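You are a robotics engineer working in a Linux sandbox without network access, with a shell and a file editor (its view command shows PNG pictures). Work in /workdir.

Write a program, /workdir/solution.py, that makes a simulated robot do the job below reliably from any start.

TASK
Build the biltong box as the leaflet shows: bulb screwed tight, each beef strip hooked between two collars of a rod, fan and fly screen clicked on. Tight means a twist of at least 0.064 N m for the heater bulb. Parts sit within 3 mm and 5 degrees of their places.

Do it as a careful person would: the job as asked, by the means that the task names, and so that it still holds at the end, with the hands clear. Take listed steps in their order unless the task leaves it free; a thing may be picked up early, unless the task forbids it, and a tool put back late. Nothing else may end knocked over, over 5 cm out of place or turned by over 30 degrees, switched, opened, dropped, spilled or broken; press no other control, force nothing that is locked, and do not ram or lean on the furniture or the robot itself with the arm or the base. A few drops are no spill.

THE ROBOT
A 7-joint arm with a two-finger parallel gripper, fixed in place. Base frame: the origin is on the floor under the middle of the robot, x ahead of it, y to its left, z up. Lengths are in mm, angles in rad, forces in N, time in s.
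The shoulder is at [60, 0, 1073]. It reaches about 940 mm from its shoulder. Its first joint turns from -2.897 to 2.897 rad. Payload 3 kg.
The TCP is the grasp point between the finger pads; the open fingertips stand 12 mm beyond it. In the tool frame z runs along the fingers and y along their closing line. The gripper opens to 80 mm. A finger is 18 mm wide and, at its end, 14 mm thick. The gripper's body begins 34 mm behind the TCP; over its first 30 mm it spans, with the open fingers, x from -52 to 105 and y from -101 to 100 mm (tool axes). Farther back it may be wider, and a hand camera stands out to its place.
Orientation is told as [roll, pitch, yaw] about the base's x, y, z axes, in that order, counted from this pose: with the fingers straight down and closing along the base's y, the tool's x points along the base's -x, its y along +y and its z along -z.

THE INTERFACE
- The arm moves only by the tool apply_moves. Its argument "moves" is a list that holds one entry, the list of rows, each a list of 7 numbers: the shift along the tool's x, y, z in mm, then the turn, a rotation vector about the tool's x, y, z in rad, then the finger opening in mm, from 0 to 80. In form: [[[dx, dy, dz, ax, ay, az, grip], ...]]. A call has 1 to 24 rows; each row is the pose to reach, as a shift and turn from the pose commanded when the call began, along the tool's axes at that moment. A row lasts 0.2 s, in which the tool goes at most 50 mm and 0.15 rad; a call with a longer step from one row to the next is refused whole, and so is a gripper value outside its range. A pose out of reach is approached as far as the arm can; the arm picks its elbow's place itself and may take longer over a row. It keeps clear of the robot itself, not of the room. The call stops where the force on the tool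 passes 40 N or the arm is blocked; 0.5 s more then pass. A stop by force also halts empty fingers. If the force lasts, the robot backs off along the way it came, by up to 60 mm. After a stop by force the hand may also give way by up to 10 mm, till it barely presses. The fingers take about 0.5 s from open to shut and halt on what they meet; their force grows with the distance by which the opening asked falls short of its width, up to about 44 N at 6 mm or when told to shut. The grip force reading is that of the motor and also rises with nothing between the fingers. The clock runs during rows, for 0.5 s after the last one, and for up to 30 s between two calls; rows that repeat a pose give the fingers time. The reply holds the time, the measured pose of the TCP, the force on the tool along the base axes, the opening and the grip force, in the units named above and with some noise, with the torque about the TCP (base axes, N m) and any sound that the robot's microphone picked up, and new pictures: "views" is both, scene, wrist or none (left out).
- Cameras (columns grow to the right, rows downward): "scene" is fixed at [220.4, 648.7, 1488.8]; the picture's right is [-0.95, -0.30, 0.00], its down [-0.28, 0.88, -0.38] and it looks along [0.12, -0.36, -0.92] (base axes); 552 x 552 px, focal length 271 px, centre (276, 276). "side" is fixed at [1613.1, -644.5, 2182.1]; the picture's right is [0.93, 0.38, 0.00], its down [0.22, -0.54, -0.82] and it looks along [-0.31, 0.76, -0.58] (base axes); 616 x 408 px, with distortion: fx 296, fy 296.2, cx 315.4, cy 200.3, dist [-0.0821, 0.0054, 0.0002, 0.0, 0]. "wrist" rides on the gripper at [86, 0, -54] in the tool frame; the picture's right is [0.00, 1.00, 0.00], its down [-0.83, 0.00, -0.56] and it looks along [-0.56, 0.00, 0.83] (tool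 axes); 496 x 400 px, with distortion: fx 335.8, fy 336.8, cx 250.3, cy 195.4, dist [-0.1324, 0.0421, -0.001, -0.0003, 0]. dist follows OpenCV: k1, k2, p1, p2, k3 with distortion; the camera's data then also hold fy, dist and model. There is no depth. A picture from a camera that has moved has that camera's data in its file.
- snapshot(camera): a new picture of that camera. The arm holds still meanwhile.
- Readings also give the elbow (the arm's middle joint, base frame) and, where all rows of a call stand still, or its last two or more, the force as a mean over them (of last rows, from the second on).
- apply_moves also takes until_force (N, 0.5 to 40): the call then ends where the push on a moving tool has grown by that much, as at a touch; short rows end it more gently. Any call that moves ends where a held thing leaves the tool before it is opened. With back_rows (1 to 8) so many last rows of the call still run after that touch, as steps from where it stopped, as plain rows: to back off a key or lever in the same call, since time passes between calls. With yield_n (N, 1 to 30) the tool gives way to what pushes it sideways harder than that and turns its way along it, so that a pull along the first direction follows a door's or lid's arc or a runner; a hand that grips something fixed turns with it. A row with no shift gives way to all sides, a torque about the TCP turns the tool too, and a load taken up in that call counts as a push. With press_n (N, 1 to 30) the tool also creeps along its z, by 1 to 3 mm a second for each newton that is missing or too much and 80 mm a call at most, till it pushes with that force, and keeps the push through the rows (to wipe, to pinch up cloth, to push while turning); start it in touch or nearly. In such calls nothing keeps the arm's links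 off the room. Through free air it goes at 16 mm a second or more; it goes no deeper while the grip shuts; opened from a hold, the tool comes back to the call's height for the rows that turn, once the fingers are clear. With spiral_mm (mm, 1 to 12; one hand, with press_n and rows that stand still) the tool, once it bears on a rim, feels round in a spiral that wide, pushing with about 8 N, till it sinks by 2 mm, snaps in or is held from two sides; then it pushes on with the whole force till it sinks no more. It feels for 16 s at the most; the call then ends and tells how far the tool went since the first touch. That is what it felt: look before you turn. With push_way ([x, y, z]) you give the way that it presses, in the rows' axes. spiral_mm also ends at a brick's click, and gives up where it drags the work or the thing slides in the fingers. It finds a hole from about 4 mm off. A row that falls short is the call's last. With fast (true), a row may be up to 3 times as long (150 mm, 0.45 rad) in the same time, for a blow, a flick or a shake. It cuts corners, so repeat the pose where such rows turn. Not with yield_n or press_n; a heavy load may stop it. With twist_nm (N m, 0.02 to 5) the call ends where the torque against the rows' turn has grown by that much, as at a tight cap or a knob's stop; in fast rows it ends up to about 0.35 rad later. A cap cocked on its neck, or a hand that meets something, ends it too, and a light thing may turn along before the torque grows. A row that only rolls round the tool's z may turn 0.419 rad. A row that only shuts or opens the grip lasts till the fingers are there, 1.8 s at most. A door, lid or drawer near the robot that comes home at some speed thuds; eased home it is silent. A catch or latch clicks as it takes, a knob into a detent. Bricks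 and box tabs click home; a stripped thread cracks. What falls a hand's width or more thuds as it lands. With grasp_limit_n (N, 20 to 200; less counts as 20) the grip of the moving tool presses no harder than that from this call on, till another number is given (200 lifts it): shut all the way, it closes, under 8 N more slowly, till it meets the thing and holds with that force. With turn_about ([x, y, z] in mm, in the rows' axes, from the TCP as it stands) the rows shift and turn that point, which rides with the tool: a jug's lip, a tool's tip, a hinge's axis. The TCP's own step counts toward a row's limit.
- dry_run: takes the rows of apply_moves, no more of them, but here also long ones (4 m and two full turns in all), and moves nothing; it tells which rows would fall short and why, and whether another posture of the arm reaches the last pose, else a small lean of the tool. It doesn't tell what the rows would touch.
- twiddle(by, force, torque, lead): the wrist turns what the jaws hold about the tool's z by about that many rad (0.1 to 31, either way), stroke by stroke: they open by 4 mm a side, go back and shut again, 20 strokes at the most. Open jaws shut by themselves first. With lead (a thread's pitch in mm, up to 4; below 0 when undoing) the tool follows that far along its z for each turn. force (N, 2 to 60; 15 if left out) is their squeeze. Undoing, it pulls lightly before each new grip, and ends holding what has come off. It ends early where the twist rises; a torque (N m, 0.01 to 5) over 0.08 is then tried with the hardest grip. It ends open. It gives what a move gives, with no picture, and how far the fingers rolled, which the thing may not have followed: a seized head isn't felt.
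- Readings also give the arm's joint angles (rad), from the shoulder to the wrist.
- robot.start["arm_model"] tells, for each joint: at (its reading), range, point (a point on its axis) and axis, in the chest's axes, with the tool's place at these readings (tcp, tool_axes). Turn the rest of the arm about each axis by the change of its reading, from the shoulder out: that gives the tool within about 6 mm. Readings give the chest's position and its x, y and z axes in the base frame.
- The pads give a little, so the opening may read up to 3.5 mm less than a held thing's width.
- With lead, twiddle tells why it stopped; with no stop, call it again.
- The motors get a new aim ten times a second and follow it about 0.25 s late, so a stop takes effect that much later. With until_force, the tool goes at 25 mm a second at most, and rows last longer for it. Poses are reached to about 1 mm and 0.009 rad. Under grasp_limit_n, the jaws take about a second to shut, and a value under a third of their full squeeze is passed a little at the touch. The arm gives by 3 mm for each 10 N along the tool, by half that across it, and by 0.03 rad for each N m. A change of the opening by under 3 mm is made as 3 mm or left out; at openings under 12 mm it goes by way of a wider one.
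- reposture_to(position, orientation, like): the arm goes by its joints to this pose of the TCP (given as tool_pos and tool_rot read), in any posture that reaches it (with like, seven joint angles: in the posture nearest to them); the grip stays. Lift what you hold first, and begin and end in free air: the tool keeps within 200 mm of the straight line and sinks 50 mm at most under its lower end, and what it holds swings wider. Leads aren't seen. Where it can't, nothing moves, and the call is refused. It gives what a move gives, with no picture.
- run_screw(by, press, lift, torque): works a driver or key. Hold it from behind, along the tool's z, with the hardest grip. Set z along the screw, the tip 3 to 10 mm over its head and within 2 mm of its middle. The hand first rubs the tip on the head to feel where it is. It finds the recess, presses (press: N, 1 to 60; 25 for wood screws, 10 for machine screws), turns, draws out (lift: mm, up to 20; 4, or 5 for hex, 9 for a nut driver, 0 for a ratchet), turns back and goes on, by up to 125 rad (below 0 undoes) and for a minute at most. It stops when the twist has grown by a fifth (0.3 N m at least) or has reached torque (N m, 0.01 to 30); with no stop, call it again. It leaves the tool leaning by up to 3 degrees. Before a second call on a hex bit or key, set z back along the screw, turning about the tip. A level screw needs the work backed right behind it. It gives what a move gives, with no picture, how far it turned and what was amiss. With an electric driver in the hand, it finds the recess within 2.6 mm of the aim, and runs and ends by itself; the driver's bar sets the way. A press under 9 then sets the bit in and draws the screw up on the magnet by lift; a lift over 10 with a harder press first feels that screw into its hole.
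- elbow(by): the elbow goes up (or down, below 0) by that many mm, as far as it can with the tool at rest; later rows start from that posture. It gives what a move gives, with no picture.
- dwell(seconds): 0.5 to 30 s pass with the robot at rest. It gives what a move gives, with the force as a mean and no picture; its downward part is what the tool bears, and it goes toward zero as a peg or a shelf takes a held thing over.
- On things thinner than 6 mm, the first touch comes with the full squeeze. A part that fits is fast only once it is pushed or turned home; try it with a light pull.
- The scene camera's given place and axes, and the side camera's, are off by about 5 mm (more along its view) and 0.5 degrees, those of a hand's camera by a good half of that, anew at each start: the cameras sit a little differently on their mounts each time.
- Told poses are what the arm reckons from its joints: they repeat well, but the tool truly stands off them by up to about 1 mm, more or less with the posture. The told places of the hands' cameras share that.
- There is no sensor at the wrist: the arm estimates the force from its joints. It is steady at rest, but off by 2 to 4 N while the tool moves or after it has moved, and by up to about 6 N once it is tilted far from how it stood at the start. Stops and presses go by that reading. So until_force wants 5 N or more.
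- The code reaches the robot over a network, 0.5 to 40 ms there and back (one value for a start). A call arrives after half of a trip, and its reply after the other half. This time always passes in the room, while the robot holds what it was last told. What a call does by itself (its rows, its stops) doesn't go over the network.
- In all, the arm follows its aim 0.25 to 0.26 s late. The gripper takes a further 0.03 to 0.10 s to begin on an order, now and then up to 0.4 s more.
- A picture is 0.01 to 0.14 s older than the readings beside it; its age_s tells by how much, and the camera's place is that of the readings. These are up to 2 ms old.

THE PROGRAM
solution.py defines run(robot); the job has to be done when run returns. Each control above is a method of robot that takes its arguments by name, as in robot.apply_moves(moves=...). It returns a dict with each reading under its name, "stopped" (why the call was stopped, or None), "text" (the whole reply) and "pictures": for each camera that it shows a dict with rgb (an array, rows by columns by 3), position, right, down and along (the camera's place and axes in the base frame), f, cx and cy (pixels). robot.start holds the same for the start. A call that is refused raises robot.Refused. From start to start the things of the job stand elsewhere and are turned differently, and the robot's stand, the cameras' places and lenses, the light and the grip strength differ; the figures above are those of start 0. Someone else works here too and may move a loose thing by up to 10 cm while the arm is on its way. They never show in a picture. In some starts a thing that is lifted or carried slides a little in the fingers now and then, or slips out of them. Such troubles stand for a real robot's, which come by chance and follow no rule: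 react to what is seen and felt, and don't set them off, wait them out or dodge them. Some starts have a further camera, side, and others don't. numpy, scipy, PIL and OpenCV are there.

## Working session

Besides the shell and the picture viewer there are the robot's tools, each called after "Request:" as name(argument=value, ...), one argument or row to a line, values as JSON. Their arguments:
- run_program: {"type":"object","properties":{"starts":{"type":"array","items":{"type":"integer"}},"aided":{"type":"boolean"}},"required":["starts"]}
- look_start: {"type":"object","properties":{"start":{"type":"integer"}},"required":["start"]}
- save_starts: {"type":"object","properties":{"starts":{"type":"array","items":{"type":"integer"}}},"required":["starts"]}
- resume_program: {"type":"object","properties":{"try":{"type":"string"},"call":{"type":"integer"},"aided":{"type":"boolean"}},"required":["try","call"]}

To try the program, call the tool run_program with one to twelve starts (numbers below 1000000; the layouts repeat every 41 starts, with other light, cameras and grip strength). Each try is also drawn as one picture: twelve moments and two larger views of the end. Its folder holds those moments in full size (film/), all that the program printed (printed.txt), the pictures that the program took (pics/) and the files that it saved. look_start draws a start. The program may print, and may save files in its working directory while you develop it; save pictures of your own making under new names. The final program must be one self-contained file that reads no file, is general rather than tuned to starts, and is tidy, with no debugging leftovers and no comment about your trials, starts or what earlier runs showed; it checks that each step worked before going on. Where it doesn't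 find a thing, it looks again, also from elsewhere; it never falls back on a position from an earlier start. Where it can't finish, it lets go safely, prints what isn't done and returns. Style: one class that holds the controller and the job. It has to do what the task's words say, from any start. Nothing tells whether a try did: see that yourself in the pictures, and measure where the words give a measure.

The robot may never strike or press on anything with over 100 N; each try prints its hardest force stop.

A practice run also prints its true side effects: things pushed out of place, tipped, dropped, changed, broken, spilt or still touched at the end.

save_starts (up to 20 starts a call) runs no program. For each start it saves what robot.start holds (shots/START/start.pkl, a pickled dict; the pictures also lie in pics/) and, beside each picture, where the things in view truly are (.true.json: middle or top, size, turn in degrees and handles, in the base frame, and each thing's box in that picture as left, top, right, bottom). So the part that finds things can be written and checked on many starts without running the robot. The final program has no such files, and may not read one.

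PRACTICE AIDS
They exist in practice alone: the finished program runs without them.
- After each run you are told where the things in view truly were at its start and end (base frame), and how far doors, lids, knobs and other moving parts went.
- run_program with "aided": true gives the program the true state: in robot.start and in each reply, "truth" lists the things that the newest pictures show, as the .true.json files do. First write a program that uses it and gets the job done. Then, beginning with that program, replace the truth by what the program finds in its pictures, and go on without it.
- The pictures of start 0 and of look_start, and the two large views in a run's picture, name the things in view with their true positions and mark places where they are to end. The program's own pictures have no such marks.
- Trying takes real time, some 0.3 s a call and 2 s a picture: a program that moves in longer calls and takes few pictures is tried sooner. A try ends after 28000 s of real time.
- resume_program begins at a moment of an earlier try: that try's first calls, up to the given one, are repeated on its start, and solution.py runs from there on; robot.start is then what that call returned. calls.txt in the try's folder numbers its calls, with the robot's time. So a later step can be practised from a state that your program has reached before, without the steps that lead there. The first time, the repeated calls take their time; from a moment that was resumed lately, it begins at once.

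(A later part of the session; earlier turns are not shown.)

View /workdir/v/m.png

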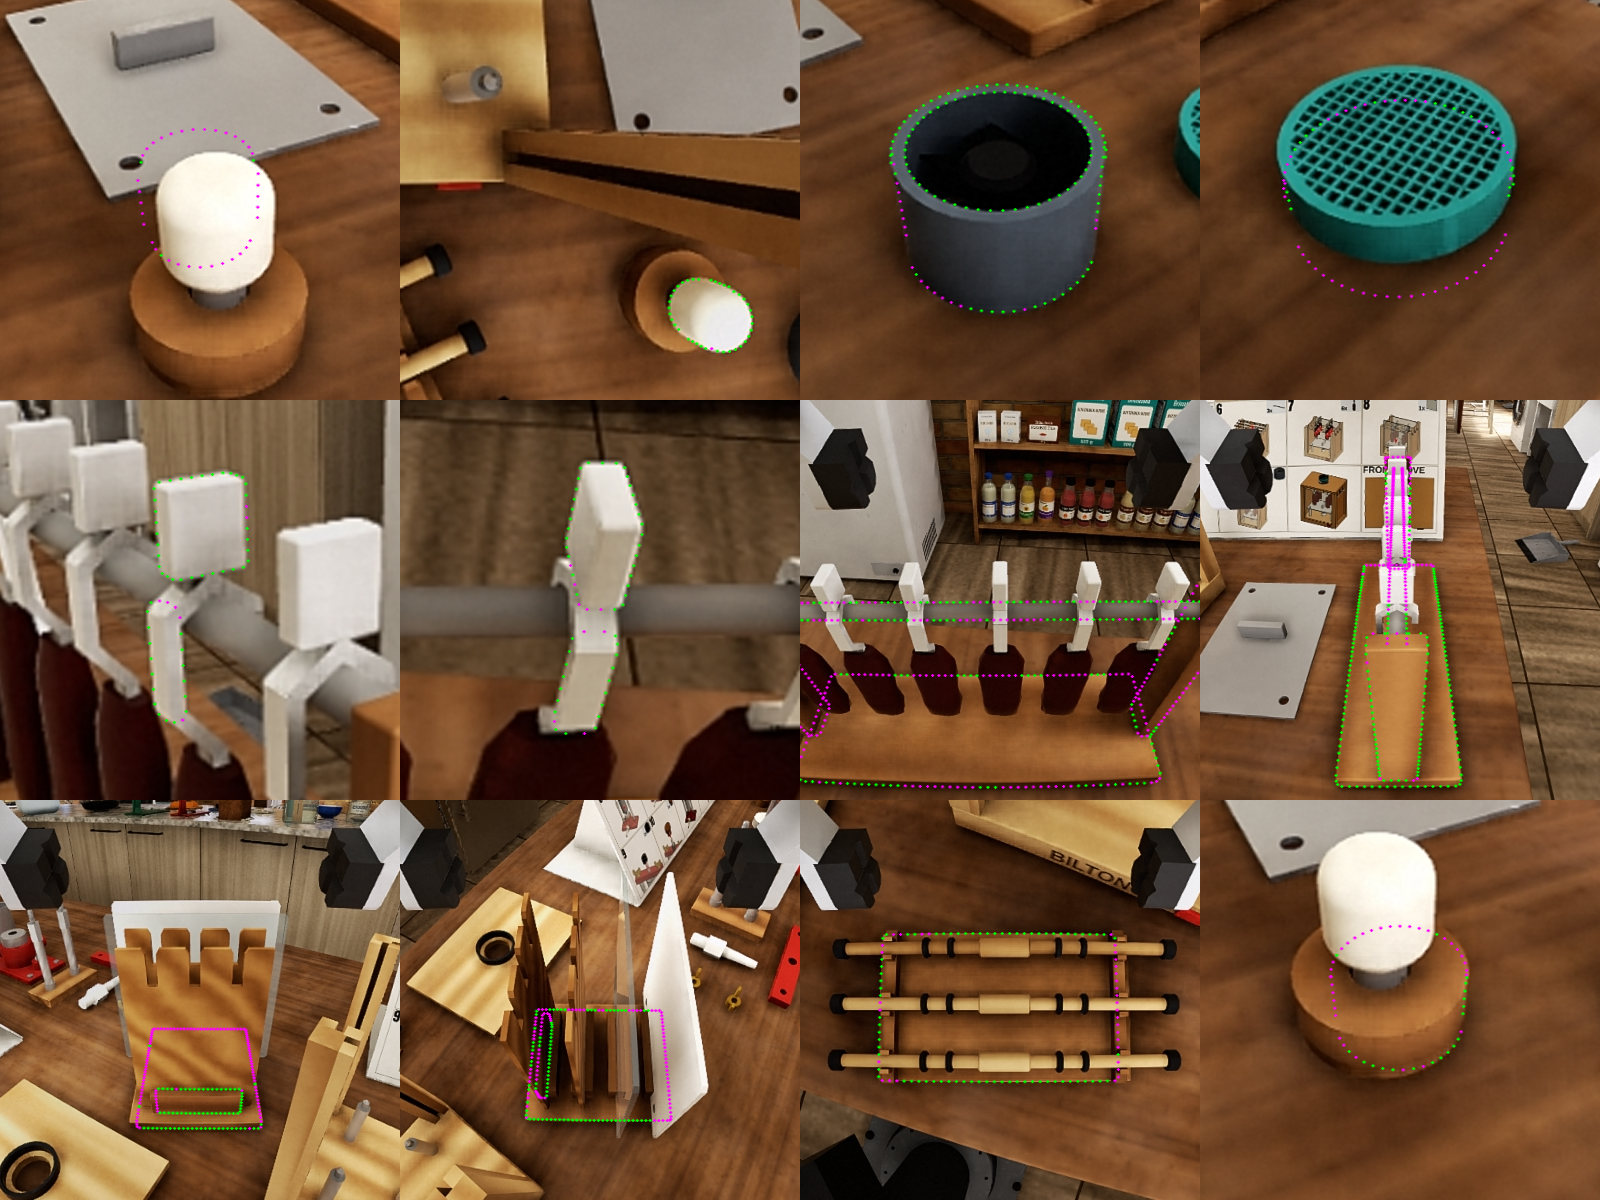

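```bash
cd /workdir && ls && cat build.sh && cat dev.py && wc -l src/*.py && cat src/00_head.py src/10_geom.py
```

```text
__pycache__
ba.py
base.py
build.sh
cal_005.npy
cal_006.npy
dev.py
exp.py
fix006.npy
lib.py
mont.py
off.py
pics
runs
shots
solution.py
src
start0
t1.py
t2.py
tl.py
truth.py
v
#!/bin/bash
# build.sh [experiment.py]
cd /workdir
if [ -z "$1" ]; then cat src/*.py > solution.py; else cat src/*.py dev.py "$1" > solution.py; fi
cat src/*.py > lib.py
python3 -m py_compile solution.py

import pickle as _pk, time as _time
_LOG=open('log.txt','w')
def log(*a):
    print(*a,file=_LOG,flush=True)
np.set_printoptions(precision=2,suppress=True,linewidth=170)
def fmt(p): return f"{p[:3,3].round(2)} yaw {np.degrees(yaw_of(p)):.2f} z {p[:3,2].round(4).tolist()}"
class Dev(BiltongBox):
    shots=[]; tag=''
    def view_of(self,shot,opening):
        v=super().view_of(shot,opening); self.shots.append(dict(tag=self.tag,pic=shot,opening=opening,fix=self.camera_fix.copy(),place=dict(self.place))); return v
    def save(self): _pk.dump(self.shots,open('shots.pkl','wb'))
   25 src/00_head.py
  117 src/10_geom.py
  146 src/30_arm.py
  214 src/40_eye.py
    2 src/90_tmp.py
  504 total
"""Builds the biltong box as its leaflet shows.

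Every thing is found by matching a model of its edges to pictures of the wrist camera, which is
calibrated on the box frame first. Lengths are in mm, angles in rad; poses are 4 x 4 matrices.
"""
import itertools

import cv2
import numpy as np
from scipy.spatial.transform import Rotation

X, Y, Z = np.eye(3)
DEG = np.pi / 180
FINGERS_DOWN = np.diag([-1.0, 1.0, -1.0])

# The hand camera in the tool frame; the rows are the picture's right, down and along.
CAMERA_AT = np.array([86.5, 0.0, -54.0])
CAMERA_AXES = np.array([[0.0, 1.0, 0.0], [-0.8271, 0.0, -0.5621], [-0.5621, 0.0, 0.8271]])

# The arm: TCP to the wrist along the tool and across it, and the longest stretch from the shoulder.
WRIST_BACK, WRIST_ASIDE, STRETCH = 207.0, 88.0, 714.0

# Weights of red, green and blue in which a thing stands out from what lies round it.
BRIGHT, WHITE, TEAL, SLATE = (0.3, 0.6, 0.1), (0.0, 0.3, 0.7), (-1.0, 0.7, 0.3), (-0.5, 0.0, 1.5)


class Trouble(Exception):
    """A step did not work out."""


def unit(v):
    return v / np.maximum(np.linalg.norm(v, axis=-1, keepdims=True), 1e-9)


def wrap(angle, period=2 * np.pi):
    return (angle + period / 2) % period - period / 2


def pose(at=(0, 0, 0), turn=(0, 0, 0)):
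    """The pose with this place and this rotation vector or matrix."""
    result = np.eye(4)
    result[:3, :3] = turn if np.ndim(turn) == 2 else cv2.Rodrigues(np.array(turn, float))[0]
    result[:3, 3] = at
    return result


def shift(x=0.0, y=0.0, z=0.0):
    return pose((x, y, z))


def spin(axis, angle, about=(0, 0, 0)):
    """A turn about the line through a point."""
    return pose(about) @ pose(turn=np.multiply(axis, angle)) @ pose(np.negative(about))


def hand(at, yaw=0.0):
    """The tool pose with the fingers straight down; the camera looks along yaw."""
    return pose(at, Z * yaw) @ pose(turn=FINGERS_DOWN)


def inverse(p):
    return np.linalg.inv(p)


def carry(p, points):
    return np.asarray(points, float) @ p[:3, :3].T + p[:3, 3]


def rotvec(p):
    return Rotation.from_matrix(p[:3, :3]).as_rotvec()


def yaw_of(p):
    return np.arctan2(p[1, 0], p[0, 0])


def between(a, b, share):
    step = inverse(a) @ b
    return a @ pose(step[:3, 3] * share, rotvec(step) * share)


def edge(a, b, out, face, sign=0, rim=False, step=5.0, radius=0.0):
    """Samples of a straight edge of a face: place, outward direction, face normal, radius, sign, rim.

    The sign is 1 where the face is brighter than what lies beyond the edge and -1 where it is darker.
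    A rim counts only where it is the thing's outline.
    """
    a, b = np.array(a, float), np.array(b, float)
    count = max(2, int(round(np.linalg.norm(b - a) / step)))
    places = a + np.outer((np.arange(count) + 0.5) / count, b - a)
    return np.c_[places, np.tile(np.r_[out, face, radius, sign, rim], (count, 1))]


def block(low, high, sign=0, step=5.0):
    """The outline of a box."""
    middle, half = np.add(low, high) / 2, np.subtract(high, low) / 2
    edges = []
    for (face, out, along), s, t in itertools.product(itertools.permutations((X, Y, Z)), (1, -1), (1, -1)):
        centre = middle + half * (s * face + t * out)
        edges.append(edge(centre - half * along, centre + half * along, t * out, s * face, sign, True, step))
    return np.vstack(edges)


def ring(centre, radius, sign=0, hole=False, rim=False, face=Z, step=2.5):
    """The outer edge of a disc, or the edge of a hole."""
    count = max(10, int(2 * np.pi * radius / step))
    angles = np.arange(count) * 2 * np.pi / count
    out = np.outer(np.cos(angles), Y) + np.outer(np.sin(angles), np.cross(face, Y))
    return np.c_[np.add(centre, radius * out), -out if hole else out,
                 np.tile(np.r_[face, 0.0, sign, rim], (count, 1))]


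def barrel(a, b, radius, sign=0, step=3.0):
    """The two sides that a cylinder shows from wherever it is seen."""
    axis = unit(np.subtract(b, a))
    return np.vstack([edge(a, b, axis, 0 * Z, sign, False, step, side * radius) for side in (1, -1)])


def cylinder(a, b, radius, sign=0):
    """The outline of a cylinder along x or z."""
    axis = unit(np.subtract(b, a))
    ends = np.vstack([ring(b, radius, sign, rim=True, face=axis), ring(a, radius, sign, rim=True, face=-axis)])
    return np.vstack([barrel(a, b, radius, sign), ends, ends[:, [0, 1, 2, 6, 7, 8, 3, 4, 5, 9, 10, 11]]])


def moved(p, samples):
    turn = p[:3, :3].T
    return np.c_[carry(p, samples[:, :3]), samples[:, 3:6] @ turn, samples[:, 6:9] @ turn, samples[:, 9:]]


def mirrored(*edges, axes=(0, 1)):
    samples = np.vstack(edges)
    for axis in axes:
        samples = np.vstack([samples, moved(np.diag(1.0 - 2 * np.eye(4)[axis]), samples)])
    return samples


def model(*edges, colour=BRIGHT, period=np.pi, solids=()):
    """A thing's edges, the turn after which it looks the same, and the boxes that hide edges."""
    return dict(edges=np.vstack(edges), colour=np.array(colour, np.float32), period=period,
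                solids=np.array(solids, float).reshape(-1, 2, 3))
```

```bash
cd /workdir && cat src/30_arm.py src/40_eye.py src/90_tmp.py
```

```text
class BiltongBox:
    """The controller and the job."""

    def __init__(self, robot):
        self.robot = robot
        self.reply = robot.start
        self.grip = 80.0
        self.aim = self.tool
        arm, chest = robot.start["arm_model"], np.array(robot.start["chest position"])
        self.joint_zero, self.joint_range = np.array(arm["at"]), np.array(arm["range"])
        self.joint_points, self.joint_axes = arm["point"] + chest, unit(np.array(arm["axis"]))
        self.tool_zero = pose(arm["tcp"] + chest, np.transpose(arm["tool_axes"]))
        self.shoulder = self.joint_points[1]
        self.table = 740.0
        self.camera_fix = np.zeros(6)
        self.place = {}
        self.setup()

    # ------------------------------------------------------------------ the arm

    @property
    def tool(self):
        turn = Rotation.from_euler("xyz", self.reply["tool_rot"]).as_matrix()
        return pose(self.reply["tool_pos"], turn @ FINGERS_DOWN)

    @property
    def force(self):
        return np.array(self.reply["contact_force"])

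    def azimuth(self, point):
        return np.arctan2(*(point[:3] - self.shoulder)[1::-1])

    def stretch(self, tools):
        """How far the wrist is from the shoulder at these tool poses."""
        tools = np.asarray(tools)
        along = tools[..., :3, 2]
        wrist = tools[..., :3, 3] - WRIST_BACK * along - self.shoulder
        height = np.sum(wrist * along, axis=-1)
        return np.hypot(height, np.sqrt(np.sum(wrist ** 2, axis=-1) - height ** 2) - WRIST_ASIDE)

    def twist(self, tool):
        """The hand's turn from the arm's plane, and its lean as a rotation vector."""
        axis = np.cross(-Z, tool[:3, 2])
        lean = unit(axis) * np.arctan2(np.linalg.norm(axis), -tool[2, 2])
        upright = pose(turn=-lean) @ tool @ pose(turn=FINGERS_DOWN)
        return wrap(yaw_of(upright) - self.azimuth(tool[:3, 3]) - 45 * DEG) + 45 * DEG, lean

    def joints_for(self, tool):
        """Joint angles that reach a pose with the elbow up, or None."""
        q = np.array([self.azimuth(tool[:3, 3]), 0.3, 0.0, 1.6, 0.0, 1.2, -self.twist(tool)[0]])
        low, high = self.joint_range[:, 0] + 0.12, self.joint_range[:, 1] - 0.12
        low[3] = 0.55
        for _ in range(60):
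            chain, points, axes = np.eye(4), [], []
            for point, axis, angle in zip(self.joint_points, self.joint_axes, q - self.joint_zero):
                points.append(carry(chain, point))
                axes.append(chain[:3, :3] @ axis)
                chain = chain @ spin(axis, angle, point)
            now = chain @ self.tool_zero
            miss = np.r_[tool[:3, 3] - now[:3, 3], 200 * rotvec(tool @ inverse(now))]
            if np.linalg.norm(miss) < 0.5:
                return q
            slope = np.c_[np.cross(axes, now[:3, 3] - points), 200 * np.array(axes)].T
            change = slope.T @ np.linalg.solve(slope @ slope.T + 50 * np.eye(6), miss)
            q = np.clip(q + change * min(1.0, 0.3 / np.abs(change).max()), low, high)
        return None

    def reaches(self, *tools):
        return all(self.stretch(t) <= STRETCH and abs(self.azimuth(t[:3, 3])) < 100 * DEG
                   and self.joints_for(t) is not None for t in tools)

    def rows(self, tools, **options):
        """Runs through these poses, one a row. False if the arm stopped before the last."""
        for first in range(0, len(tools), 20):
            batch = tools[first:first + 20]
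            steps = [inverse(self.aim) @ tool for tool in batch]
            rows = [[*map(float, np.r_[s[:3, 3], rotvec(s)]), float(self.grip)] for s in steps]
            self.reply = self.robot.apply_moves(moves=[rows], **options)
            self.aim = batch[-1]
            self.note_reply()
            miss = inverse(self.tool) @ self.aim
            give = 2.5 + 0.4 * np.linalg.norm(self.force)
            if self.reply["stopped"] or np.linalg.norm(miss[:3, 3]) > give or np.linalg.norm(rotvec(miss)) > 0.1:
                self.aim = self.tool
                return False
        return True

    def line(self, start, end, step=45.0, turn=0.13):
        way = inverse(start) @ end
        count = int(max(np.linalg.norm(way[:3, 3]) / step, np.linalg.norm(rotvec(way)) / turn)) + 1
        return [between(start, end, (i + 1) / count) for i in range(count)]

    def move(self, *tools, step=45.0, turn=0.13, **options):
        """Goes in straight lines through these poses."""
        path = [self.aim]
        for tool in tools:
            path += self.line(path[-1], tool, step, turn)
        return self.rows(path[1:], **options)

    def go(self, *tools, **options):
        if not self.move(*tools, **options):
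            raise Trouble(f"the arm was held up: {self.reply['stopped'] or 'it fell short'}")

    def jaws(self, opening, **options):
        """Opens or shuts the fingers and tells the opening reached."""
        self.grip = opening
        self.rows([self.aim] * 2, **options)
        return self.reply["opening"]

    def arc(self, start, end):
        """Poses from one to the other round the robot's stand, the hand turning as its joint allows."""
        ends = []
        for tool in (start, end):
            twist, lean = self.twist(tool)
            ends.append(np.r_[np.linalg.norm(tool[:2, 3] - self.shoulder[:2]), self.azimuth(tool[:3, 3]),
                              tool[2, 3], twist, lean])
        way = ends[1] - ends[0]
        length = np.linalg.norm([way[0], way[1] * max(ends[0][0], ends[1][0]), way[2]])
        count = int(max(length / 45, (abs(way[1] + way[3]) + np.linalg.norm(way[4:])) / 0.13)) + 1
        path = []
        for share in (np.arange(count) + 1) / count:
            radius, azimuth, height, twist, *lean = ends[0] + way * share
            at = [*(self.shoulder[:2] + radius * np.array([np.cos(azimuth), np.sin(azimuth)])), height]
            path.append(pose(at, lean) @ hand(0 * Z, azimuth + twist))
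        return path

    def within_reach(self, tool):
        """The pose, drawn toward the robot as far as the arm needs."""
        inward = unit((self.shoulder - tool[:3, 3]) * [1, 1, 0])
        for _ in range(200):
            if self.stretch(tool) <= STRETCH:
                break
            tool = pose(2 * inward) @ tool
        return tool

    def raised(self, tool, height):
        return self.within_reach(shift(z=max(0.0, self.table + height - tool[2, 3])) @ tool)

    def travel(self, tool, height=290.0):
        """Rises to a height over the table that clears everything, crosses over and comes down."""
        up, over = self.raised(self.aim, height), self.raised(tool, height)
        path = self.line(self.aim, up) + self.arc(up, over) + self.line(over, tool)
        if not self.rows([self.within_reach(p) for p in path[:-1]] + [tool]):
            raise Trouble(f"the arm was held up on its way: {self.reply['stopped'] or 'it fell short'}")

    # ------------------------------------------------------------------ the camera

    def picture(self):
        """Takes a picture with the hand camera."""
        self.rows([self.aim] * 2)
        shot = self.robot.snapshot(camera="wrist")["pictures"]["wrist"]
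        return self.view_of(shot, self.reply["opening"])

    def view_of(self, shot, opening):
        left, _, right = np.linalg.svd(np.array([shot["right"], shot["down"], shot["along"]]).T)
        view = dict(rgb=shot["rgb"].astype(np.float32), told=pose(shot["position"], left @ right),
                    focal=np.array([shot["f"], shot.get("fy", shot["f"])]),
                    centre=np.array([shot["cx"], shot["cy"]]), dist=np.array(shot.get("dist", np.zeros(5))))
        view["tool"] = view["told"] @ inverse(pose(CAMERA_AT, CAMERA_AXES.T))
        view["free"] = np.ones(view["rgb"].shape[:2], np.uint8)
        for side in (1, -1):
            corners = [(x, side * (opening / 2 + y), z) for x in (-13, 13)
                       for y, z in ((-3, 15), (17, 15), (-3, -16), (34, -16))]
            self.blind(view, carry(view["tool"], corners))
        return view

    def blind(self, view, corners):
        """Marks what a convex body with these corners hides in a picture."""
        pixels = self.project(view, corners, np.zeros(6), everywhere=True)
        cv2.fillConvexPoly(view["free"], cv2.convexHull(np.clip(pixels, -3000, 3000).astype(np.int32)), 0)

    def eye(self, view, fix=None):
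        fix = self.camera_fix if fix is None else fix
        return view["told"] @ pose(fix[:3], fix[3:] / 300)

    def project(self, view, points, fix=None, everywhere=False):
        """The pixels of these points; those far outside the picture come out as NaN."""
        local = carry(inverse(self.eye(view, fix)), points)
        flat = local[..., :2] / np.maximum(local[..., 2:], 1.0)
        square = np.sum(flat ** 2, axis=-1, keepdims=True)
        if not everywhere:
            flat = np.where(square < 1.4, flat, np.nan)
        k1, k2, p1, p2 = view["dist"][:4]
        square = np.minimum(square, 1.4)
        x, y = flat[..., :1], flat[..., 1:]
        skew = np.concatenate([2 * p1 * x * y + p2 * (square + 2 * x * x),
                               2 * p2 * x * y + p1 * (square + 2 * y * y)], axis=-1)
        return (flat * (1 + k1 * square + k2 * square ** 2) + skew) * view["focal"] + view["centre"]

    def sample(self, image, pixels, mode=cv2.INTER_LINEAR):
        grid = np.nan_to_num(pixels, nan=-9.0).astype(np.float32)
        flat = grid if grid.ndim == 3 else grid.reshape(1, -1, 2)
        values = cv2.remap(image, flat, None, mode, borderMode=cv2.BORDER_CONSTANT, borderValue=0)
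        return values.reshape(grid.shape[:-1] + image.shape[2:])

    def viewpoint(self, target, distance, heading, slope, lowest=0.0):
        """A reachable tool pose from which the camera looks at a point, down by about that slope."""
        level = np.array([np.cos(heading), np.sin(heading), 0.0])
        at = target - distance * (np.cos(slope) * level - np.sin(slope) * Z)
        radial = unit((target - self.shoulder) * [1, 1, 0])
        sense = -1.0 if np.linalg.norm(target[:2] - self.shoulder[:2]) > 480 else 1.0
        for _ in range(40):
            along = unit(target - at)
            down = unit(np.cross(along, np.cross(Z, level)))
            tool = pose(at, np.c_[np.cross(down, along), down, along]) @ inverse(pose(CAMERA_AT, CAMERA_AXES.T))
            if tool[2, 3] < self.table + lowest:
                at = at + 10 * Z
            elif self.reaches(tool):
                return tool
            else:
                at = at + 12 * sense * radial
        return None

    def look(self, target, distance, heading, slope=60 * DEG, lowest=280.0):
        """A list with one picture of a point, or an empty one if no such view can be reached."""
        tool = self.viewpoint(np.array(target, float), distance, heading, slope, lowest)
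        if tool is None:
            return []
        self.travel(tool)
        return [self.picture()]

    # ------------------------------------------------------------------ matching models to pictures

    def visible_edges(self, shape, where, view):
        """The model's samples that a picture shows: places and outward steps in its frame, and signs."""
        edges = shape["edges"]
        eye = carry(inverse(where), self.eye(view)[:3, 3])
        points, out, faces, radius, signs = edges[:, :3], edges[:, 3:6], edges[:, 6:9], edges[:, 9:10], edges[:, 10]
        sight = unit(eye - points)
        aside = unit(np.cross(out, sight))
        along = np.where(radius != 0, out, np.cross(faces, out))
        out = np.where(radius != 0, aside * np.sign(radius), out)
        points = points + aside * radius
        seen = (radius[:, 0] != 0) | (np.sum(faces * sight, axis=1) > 0.08)
        seen &= (edges[:, 11] == 0) | (np.sum(out * sight, axis=1) < 0.02)
        seen &= np.abs(np.sum(along * sight, axis=1)) < 0.97
        with np.errstate(divide="ignore", invalid="ignore"):
            for low, high in shape["solids"]:
                near, far = (low + 0.3 - points) / sight, (high - 0.3 - points) / sight
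                enter, leave = np.minimum(near, far).max(axis=1), np.maximum(near, far).min(axis=1)
                seen &= ~((enter < leave) & (leave > 0))
        pixels = self.project(view, carry(where, points))
        size = np.array(view["free"].shape[::-1])
        seen &= np.all((pixels > 4) & (pixels < size - 5), axis=1)
        seen &= self.sample(view["free"], pixels, cv2.INTER_NEAREST) > 0
        return points[seen], out[seen], along[seen], signs[seen]

    def match_edges(self, shape, where, view, reach):
        """For each visible sample the nearest clear edge in the picture, within reach pixels."""
        points, out, along, signs = self.visible_edges(shape, where, view)
        if len(points) == 0:
            return None
        pixels, ahead, beyond = (self.project(view, carry(where, points + d)) for d in (0, 0.1 * along, 0.1 * out))
        tangent = unit(ahead - pixels)
        normal = tangent[:, ::-1] * [1, -1]
        normal *= np.sign(np.sum(normal * (beyond - pixels), axis=1, keepdims=True))
        offsets = np.arange(-np.ceil(reach) - 1.5, np.ceil(reach) + 1.6, 0.5)
        line = pixels[:, None] + offsets[:, None] * normal[:, None]
        profile = sum(self.sample(view["rgb"], line + s * tangent[:, None], cv2.INTER_CUBIC) for s in (-1, 0, 1)) / 3
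        level = (profile[:, :-3] + profile[:, 3:]).mean(axis=2) / 2
        drop = (profile[:, :-3] + profile[:, 1:-2] - profile[:, 2:-1] - profile[:, 3:]) / 2
        offsets = offsets[:-3] + 0.75
        strength = np.where(signs[:, None] == 0, np.sqrt(np.mean(drop ** 2, axis=2)),
                            signs[:, None] * (drop @ shape["colour"]))
        before, peak, after = strength[:, :-2], strength[:, 1:-1], strength[:, 2:]
        contrast = peak / (level[:, 1:-1] + 40)
        worth = np.where((peak >= before) & (peak > after) & (contrast > 0.045), np.sqrt(np.abs(contrast)), 0)
        worth = worth * np.exp(-0.5 * (offsets[1:-1] / reach) ** 2)
        rows, best = np.arange(len(points)), worth.argmax(axis=1)
        before, peak, after = before[rows, best], peak[rows, best], after[rows, best]
        offset = offsets[1:-1][best] + 0.25 * (before - after) / np.minimum(before - 2 * peak + after, -1e-6)
        weight = np.where(worth[rows, best] > 0, np.minimum(contrast[rows, best] / 0.2, 1.0), 0.0)
        offset = np.where(weight > 0, offset, 0.0)
        return dict(view=view, points=points, normal=normal, weight=weight,
                    goal=np.sum(pixels * normal, axis=1) + offset)

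    def fit(self, shape, where, views, free=(30, 30, 0.5, 0, 0, 0.5), reach=6.0, calibrate=False):
        """Moves a model onto its edges in the pictures.

        free tells how far it may be expected to shift along and turn about its own axes.
        Returns its pose and the share of its visible edges that were found.
        """
        spread = np.r_[free, np.array([2.0, 2.0, 3.0, 2.0, 2.0, 2.0]) * calibrate]
        active = np.flatnonzero(spread)
        state = np.zeros(12)

        def misses(s, matches):
            p, fix = where @ pose(s[:3], s[3:6]), self.camera_fix + s[6:]
            return np.nan_to_num(np.concatenate([
                np.sum(self.project(m["view"], carry(p, m["points"]), fix) * m["normal"], axis=1) - m["goal"]
                for m in matches]), nan=99.0)

        for width in np.r_[np.geomspace(reach, 1.5, 5), 1.5]:
            now = where @ pose(state[:3], state[3:6])
            matches = [m for m in (self.match_edges(shape, now, view, width) for view in views) if m]
            if not matches:
                return where, 0.0
            trust = np.concatenate([m["weight"] for m in matches])
            for _ in range(2):
                miss = misses(state, matches)
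                slope = np.array([(misses(state + 1e-3 * spread * np.eye(12)[i], matches) - miss) / 1e-3
                                  for i in active]).T
                weight = trust / (1 + (miss / (0.35 * width)) ** 2) ** 2
                prior = np.r_[state[:6], self.camera_fix][active] / spread[active]
                state[active] -= spread[active] * np.linalg.solve(
                    slope.T * weight @ slope + np.eye(len(active)), slope.T @ (weight * miss) + prior)
                self.camera_fix = self.camera_fix + state[6:]
                state[6:] = 0
        found = (np.abs(misses(state, matches)) < 0.9) & (trust > 0)
        return where @ pose(state[:3], state[3:6]), found.sum() / max(len(found), 0.2 * len(shape["edges"]))

    def candidates(self, shape, views, centre, radius, yaw=None, count=4, cell=2.5):
        """The poses on the table round a point at which the model's level edges match best."""
        edges = shape["edges"].copy()
        lying = (edges[:, 9] != 0) & (edges[:, 5] == 0)
        edges[lying, 3:6] = np.cross(edges[lying, 3:6], Z) * np.sign(edges[lying, 9:10])
        edges[lying, :3] += edges[lying, 3:6] * np.abs(edges[lying, 9:10])
        edges = edges[(lying | (edges[:, 8] > 0.999)) & (edges[:, 10] != 0)]
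        border = int(np.abs(np.hypot(edges[:, 0], edges[:, 1])).max() / cell) + 2
        size = 2 * int(radius / cell) + 1
        axis = (np.arange(size + 2 * border) - size // 2 - border) * cell
        floor = np.stack(np.meshgrid(axis + centre[0], axis + centre[1], [self.table]), axis=-1)[:, :, 0]
        layers = []
        for height in np.unique(edges[:, 2]):
            field, cover = np.zeros(floor.shape[:2] + (2,), np.float32), np.zeros(floor.shape[:2], np.float32)
            for view in views:
                pixels = self.project(view, floor + height * Z)
                seen = cv2.erode(self.sample(view["free"], pixels, cv2.INTER_NEAREST), np.ones((5, 5), np.uint8))
                flat = cv2.GaussianBlur(self.sample(view["rgb"] @ shape["colour"], pixels), (0, 0), 0.6)
                rise = np.dstack([cv2.Sobel(flat, cv2.CV_32F, 1, 0), cv2.Sobel(flat, cv2.CV_32F, 0, 1)])
                field += rise * (seen / (np.linalg.norm(rise, axis=2) + 60))[..., None]
                cover += seen
            field = cv2.GaussianBlur(field / (cover + 0.3)[..., None], (0, 0), 0.7)
            layer = edges[edges[:, 2] == height]
            layers.append((field[..., 0].copy(), field[..., 1].copy(), layer[::len(edges) // 150 + 1]))
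        pitch = 1.5 / border
        if shape["period"] == 0:
            yaws = [0.0]
        elif yaw is None:
            yaws = np.arange(0, shape["period"], pitch)
        else:
            yaws = yaw + np.arange(-0.3, 0.3, pitch)
        best, best_yaw = np.full((size, size), -np.inf, np.float32), np.zeros((size, size))
        for angle in yaws:
            turn, score = pose(turn=Z * angle), np.zeros((size, size), np.float32)
            for rise_x, rise_y, layer in layers:
                cells = np.round(carry(turn, layer[:, :3])[:, :2] / cell).astype(int) + border
                for (i, j), (u, v, _) in zip(cells, -layer[:, 10:11] * carry(turn, layer[:, 3:6])):
                    score = cv2.scaleAdd(rise_x[j:j + size, i:i + size], u, score)
                    score = cv2.scaleAdd(rise_y[j:j + size, i:i + size], v, score)
            best_yaw[score > best] = angle
            best = np.maximum(best, score)
        found = []
        for _ in range(count):
            j, i = np.unravel_index(best.argmax(), best.shape)
            found.append(pose(floor[j + border, i + border], Z * best_yaw[j, i]))
            cv2.circle(best, (int(i), int(j)), 5, -1e9, -1)
        return found

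    def setup(self): pass
    def note_reply(self): pass
```

```bash
cd /workdir && cat off.py truth.py mont.py tl.py t1.py t2.py exp.py
```

```text
from lib import *
import pickle,glob
from mont import mont
from truth import truth
from scipy.optimize import minimize
np.set_printoptions(precision=2,suppress=True,linewidth=170)
def fmt(p): return f"{p[:3,3].round(2)} yaw {np.degrees(yaw_of(p)):.2f} z {p[:3,2].round(4).tolist()}"
class R: pass
def ctl(start):
    r=R(); r.start=pickle.load(open(f'/workdir/shots/{start%41 if start%41<20 else 0}/start.pkl','rb')); return BiltongBox(r)
def openrun(pat):
    d=sorted(glob.glob(f'/workdir/runs/{pat}*'))[0]; st=int(d.split('start')[-1]); b=ctl(st)
    S=pickle.load(open(d+'/shots.pkl','rb')); V=[b.view_of(s['pic'],s.get('opening',80)) for s in S]
    for v,s in zip(V,S): v['tag']=s['tag']; v['shot']=s
    if 'fix' in S[-1]: b.camera_fix=S[-1]['fix']
    return b,V,st
def tp(t): return pose([*t['centre'][:2],740],Z*t['yaw']*DEG)
def draw(b,v,items,scale=2,crop=False):
    im=cv2.resize(v['rgb'].astype(np.uint8),None,fx=scale,fy=scale,interpolation=cv2.INTER_CUBIC); al=[]
    for shape,where in items:
        pts=b.visible_edges(shape,where,v)[0]
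        if not len(pts): continue
        m=b.match_edges(shape,where,v,1.5); px=b.project(v,carry(where,pts)); ok=(m['weight']>0)&(np.abs(np.sum(px*m['normal'],1)-m['goal'])<0.9); al.append(px)
        for p,o in zip(px,ok): cv2.circle(im,tuple(np.round(((p+.5)*scale-.5)*16).astype(int)),14,(0,255,0) if o else (255,0,255),-1,cv2.LINE_AA,4)
    if crop and al:
        c=(np.vstack(al).max(0)+np.vstack(al).min(0))/2*scale; x=int(np.clip(c[0]-crop/2,0,im.shape[1]-crop)); y=int(np.clip(c[1]-crop/2,0,im.shape[0]-crop)); im=im[y:y+crop,x:x+crop]
    return im[::-1,::-1].copy()
def dims(b,build,x0,where,views,free=(30,30,0,0,0,.5),span=3.0,rounds=3):
    x=np.array(x0,float)
    def score(x,w,sig):
        sh=build(*x); t=n=0
        for v in views:
            m=b.match_edges(sh,w,v,2.5)
            if m:
                r=np.sum(b.project(v,carry(w,m['points']))*m['normal'],1)-m['goal']; t+=np.sum(m['weight']*np.exp(-.5*(r/sig)**2)); n+=len(r)
        return t/max(n,1)
    for k in range(rounds):
        where,q=b.fit(build(*x),where,views,free,4)
        for i in range(len(x)):
            g=np.linspace(-1,1,13)*span/2.5**k; sc=[score(x+d*np.eye(len(x))[i],where,1.0) for d in g]; x[i]+=g[np.argmax(sc)]
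    where,q=b.fit(build(*x),where,views,free,3)
    return x,where,q
import json,glob,numpy as np
def truth(s):
    d={}
    for f in glob.glob(f'/workdir/shots/{s}/pics/*.true.json'):
        for t in json.load(open(f))['things']:
            d[(t['name'],tuple(t['centre']))]=t
    out={}
    for k,t in sorted(d.items()): out.setdefault(k[0],[]).append(t)
    return out
import sys,pickle,numpy as np,cv2
# mont.py run idx,idx scale cols
def mont(ims,cols,out,scale=1.0):
    ims=[cv2.resize(i,None,fx=scale,fy=scale,interpolation=cv2.INTER_CUBIC if scale>1 else cv2.INTER_AREA) if scale!=1 else i for i in ims]
    h=max(i.shape[0] for i in ims); w=max(i.shape[1] for i in ims)
    rows=(len(ims)+cols-1)//cols
    W=np.zeros((h*rows,w*cols,3),np.uint8)
    for k,i in enumerate(ims): W[h*(k//cols):h*(k//cols)+i.shape[0],w*(k%cols):w*(k%cols)+i.shape[1]]=i
    cv2.imwrite(out,W[...,::-1])
if __name__=='__main__':
    import glob
    run=glob.glob(f'/workdir/runs/{sys.argv[1]}*')[0]
    S=pickle.load(open(run+'/shots.pkl','rb'))
    idx=[int(i) for i in sys.argv[2].split(',')] if sys.argv[2]!='all' else range(len(S))
    ims=[]
    for i in idx:
        im=S[i]['pic']['rgb'][::-1,::-1].copy(); cv2.putText(im,f"{i} {S[i]['tag']}",(4,12),0,0.4,(0,255,0),1); ims.append(im)
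    mont(ims,int(sys.argv[4]),'/workdir/v/m.png',float(sys.argv[3]))
import numpy as np, cv2, pickle, glob, json
from mont import mont
np.set_printoptions(precision=2,suppress=True,linewidth=160)
def load(run): return pickle.load(open(sorted(glob.glob(f'/workdir/runs/{run}*'))[0]+'/shots.pkl','rb'))
def K(p): return np.array([[p['f'],0,p['cx']],[0,p.get('fy',p['f']),p['cy']],[0,0,1.]])
def Rc(p):
    M=np.array([p['right'],p['down'],p['along']],float); u,_,v=np.linalg.svd(M); return u@v
def ray(p,uv):
    x=cv2.undistortPoints(np.array(uv,float).reshape(-1,1,2),K(p),np.array(p.get('dist',[0.]*5))).reshape(-1,2)
    d=np.c_[x,np.ones(len(x))]@Rc(p); return d/np.linalg.norm(d,axis=1)[:,None]
def tri(obs):
    A=np.zeros((3,3));b=np.zeros(3)
    for p,uv in obs:
        d=ray(p,uv)[0]; M=np.eye(3)-np.outer(d,d); A+=M; b+=M@p['position']
    return np.linalg.solve(A,b)
def onz(p,uv,z):
    d=ray(p,uv); return p['position']+d*((z-p['position'][2])/d[:,2])[:,None]
def unflip(u,v,s=1.7,ox=0,oy=0): return (495-((u-ox+.5)/s-.5),399-((v-oy+.5)/s-.5))
def calibrated(run):
    from scipy.spatial.transform import Rotation as Rot
    S=load(run); x=np.load(f'/workdir/cal_{run}.npy'); out=[]
    for s in S:
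        p=dict(s['pic']); R=Rc(p); p['position']=p['position']+R.T@x[:3]; R=Rot.from_rotvec(x[3:6]/300).as_matrix()@R
        p['right'],p['down'],p['along']=R; out.append(p)
    return out
def proj(p,X):
    c=(np.asarray(X,float)-p['position'])@Rc(p).T; x=c[...,0]/c[...,2];y=c[...,1]/c[...,2]
    k1,k2,p1,p2,k3=p.get('dist',[0]*5); r2=x*x+y*y; g=1+k1*r2+k2*r2*r2
    return np.stack([p['f']*(x*g+2*p1*x*y+p2*(r2+2*x*x))+p['cx'],p.get('fy',p['f'])*(y*g+p1*(r2+2*y*y)+2*p2*x*y)+p['cy']],-1)
def Rz(d):
    a=np.radians(d); return np.array([[np.cos(a),-np.sin(a),0],[np.sin(a),np.cos(a),0],[0,0,1]])
def rect(p,o,eu,ev,ur,vr,size=480,tick=5,gain=1.0,tag=''):
    s=size/max(ur[1]-ur[0],vr[1]-vr[0]); W=int((ur[1]-ur[0])*s);H=int((vr[1]-vr[0])*s)
    u=ur[0]+np.arange(W)/s; v=vr[1]-np.arange(H)/s
    X=np.array(o,float)+u[None,:,None]*np.array(eu)+v[:,None,None]*np.array(ev)
    m=proj(p,X).astype(np.float32); im=cv2.remap(p['rgb'],m[...,0],m[...,1],cv2.INTER_CUBIC)
    im=(255*(im/255.)**(1/gain)).astype(np.uint8)
    for a in np.arange(np.ceil(ur[0]/tick)*tick,ur[1],tick):
        for b in np.arange(np.ceil(vr[0]/tick)*tick,vr[1],tick):
            cv2.circle(im,(int(round((a-ur[0])*s)),int(round((vr[1]-b)*s))),1,(0,120,255),-1)
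        if round(a/tick)%2==0: cv2.putText(im,f'{a:.0f}',(int((a-ur[0])*s)-8,H-3),0,0.38,(0,255,0),1)
    for b in np.arange(np.ceil(vr[0]/tick)*tick,vr[1],tick):
        if round(b/tick)%2==0: cv2.putText(im,f'{b:.0f}',(0,int((vr[1]-b)*s)+4),0,0.38,(0,255,0),1)
    cv2.putText(im,tag,(30,12),0,0.45,(0,255,255),1)
    return im
from off import *
def frame(g=2.4,zb=24,zs=39,rs=12,rh=7,z0=4):
    post=[block((88,58,zb),(110,80,224),1,8)]
    post[0]=post[0][(post[0][:,2]>zb+1)&((post[0][:,2]<223)|(post[0][:,0]>109)|(post[0][:,1]>79))]
    for s in (1,-1):
        post+=[edge((99+s*g,58,zb+10),(99+s*g,58,224),-s*X,-Y,1,step=12),edge((88,69+s*g,zb+10),(88,69+s*g,224),-s*Y,-X,1,step=12),
          edge((99+s*g,59,224),(99+s*g,64,224),-s*X,Z,1,step=2),edge((89,69+s*g,224),(94,69+s*g,224),-s*Y,Z,1,step=2)]
    base=block((-110,-80,z0),(110,80,zb),1); base=base[(base[:,2]<zb)|(np.abs(base[:,0])<87)|(np.abs(base[:,1])<57)]
    return model(mirrored(*post),base,ring((0,0,zs),rs,1,rim=True),ring((0,0,zs),rh,1,hole=True),solids=[[(min(sx*88,sx*110),min(sy*58,sy*80),0),(max(sx*88,sx*110),max(sy*58,sy*80),224)] for sx in (1,-1) for sy in (1,-1)])
if __name__=='__main__':
  import time
  for run in ('006','008_start10','008_start14','008_start3'):
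    b,V,st=openrun(run); w=tp(truth(st)['biltong box frame'][0])@shift(y=1.5); vs=[v for v in V if v['tag'] in('cal','frame','post')]
    t=time.time()
    w,q=b.fit(frame(),w,vs,reach=8); print(run,fmt(w),q)
    for k in range(2): w,q=b.fit(frame(),w,vs,(30,30,1,0,0,.5),reach=5,calibrate=True); print('  ',fmt(w),round(q,2),b.camera_fix,time.time()-t)
    print('  per view',[ (inverse(w)@b.fit(frame(),w,[v],(30,30,0,0,0,.5),3)[0])[:2,3].round(1).tolist() for v in vs])
    if run=='006':
        print(dims(b,frame,[2.4,24,39,12,7,4],w,vs,span=1.5)[0]); np.save('fix006.npy',b.camera_fix)
from off import *
b,V,st=openrun('006'); b.camera_fix=np.load('fix006.npy'); T=truth(9)
def show(name,build,x0,w,idx,free=(30,30,0,0,0,.5),span=3.0,reach=6,seed=False,sc=2):
    vs=[V[i] for i in idx]
    if seed: w=b.candidates(build(*x0),vs,w[:3,3],30,count=1)[0]
    w,q=b.fit(build(*x0),w,vs,free,reach); x,w,q=dims(b,build,x0,w,vs,free,span); print(name,x,fmt(w),round(q,2))
    return [draw(b,v,[(build(*x),w)],sc,400) for v in vs[:2]]
ims=[]
def bulb(r,rt,zt,rb,zb): return model(barrel((0,0,zb+2),(0,0,zt-3),r,1),ring((0,0,zt),rt,1,rim=True),moved(np.eye(4),cylinder((0,0,zb),(0,0,99),rb,1))[(lambda e:(e[:,2]==zb))(cylinder((0,0,zb),(0,0,99),rb,1))],colour=WHITE,period=0)
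ims+=show('bulb',bulb,[13,12,54,12,34],pose((490,122,740)),[14,5,4,0,15,16],(30,30,0,0,0,0),span=4,reach=8,seed=True)
def hold(r,h): return model(cylinder((0,0,0),(0,0,h),r,0),period=0)
def fan(r,h,ri): return model(cylinder((0,0,0),(0,0,h),r,1),ring((0,0,h),ri,1,hole=True),colour=SLATE,period=0)
ims+=show('fan',fan,[24,30,21],pose((510,40,740)),[15,16,14,0,19],(30,30,0,0,0,0),reach=8,seed=True)[:1]
def scr(r,h): return model(cylinder((0,0,0),(0,0,h),r,1),colour=TEAL,period=0)
ims+=show('screen',scr,[25,11],pose((555,-34,740)),[17,15,16,19],(30,30,0,0,0,0),reach=8,seed=True)[:1]
def hook(t,w,z0,z1,y0,y1,s0,s1): return model(block((-t,-w,z0),(t,w,z1),1,2),block((-t,y0,s0),(t,y1,s1),1,3),colour=WHITE)
ims+=show('hook',hook,[3,7,132,148,7,10,108,128],tp(T['hooked beef strip'][1]),[21,20,19,18],span=1.5,sc=3)
def stand(l,w,h,u0,u1,uw,uh,zb): return model(block((-l,-w,0),(l,w,h),1),mirrored(block((u0,-uw,h),(u1,uw,uh),1),axes=(0,)),barrel((-u0,0,zb),(u0,0,zb),4,0))
ims+=show('stand',stand,[125,35,10,111,119,12,132,122],tp(T['hooked beef strip'][2])@shift(x=18.5),[20,18,19,21,22,14,15],span=5,reach=10,sc=1)
def rack(w,y0,y1,h,wl,wy,wh): return model(block((-w,y0,0),(w,y1,h),0),block((-wl,wy,h),(wl,-62.5,wh),0))
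ims+=show('rack',rack,[70,-85,85,12,48,-70,42],tp(T['notched end panel'][1])@shift(y=22),[8,9,6,5,1,0,12,7],span=5,reach=10,sc=1)
def cradle(l,w,h): return model(block((-l,-w,0),(l,w,h),1))
ims+=show('cradle',cradle,[80,50,6],tp(T['hanging rod'][1]),[13,6,7,1],span=5,reach=10,sc=1)[:1]
ims+=show('holder',hold,[20,16],pose((491,121,740)),[14,16,15,4,5],(30,30,0,0,0,0),span=4,reach=8)[:1]
mont(ims,4,'v/m.png')
def run(robot):
    b=Dev(robot)
    F=[t for t in robot.start['truth'] if 'frame' in t['name']][0]
    az0=b.azimuth(b.tool[:3,3]); c=np.array(F['centre']); az=b.azimuth(c); r=np.linalg.norm((c-b.shoulder)[:2])
    log('az0',az0/DEG,az/DEG)
    def polar(a,r,z): return np.array([b.shoulder[0]+r*np.cos(a),r*np.sin(a),z])
    try:
        b.tag='sweep'
        for a in (0,35,-35): b.look(polar(az0+a*DEG,600,740),660,az0+a*DEG,68*DEG); log(b.reply['joint angles'])
        b.tag='cal'
        for h,d,s in ((0,400,50),(0,360,80),(85,360,72),(170,380,75),(-80,360,72),(-40,380,55)):
            v=b.look(c,d,az+h*DEG,s*DEG); log(len(v),b.reply['joint angles'],b.reply['tool_pos'])
        b.tag='survey'
        for a,dr in ((-32,-20),(-18,-110),(0,-130),(30,-40),(20,120)):
            v=b.look(polar(az+a*DEG,r+dr,780),470,az+a*DEG,66*DEG); log(len(v),b.reply['joint angles'],b.reply['tool_pos'])
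    except Trouble as e: print('TROUBLE',e,b.reply['text'][:300])
    b.save()
```

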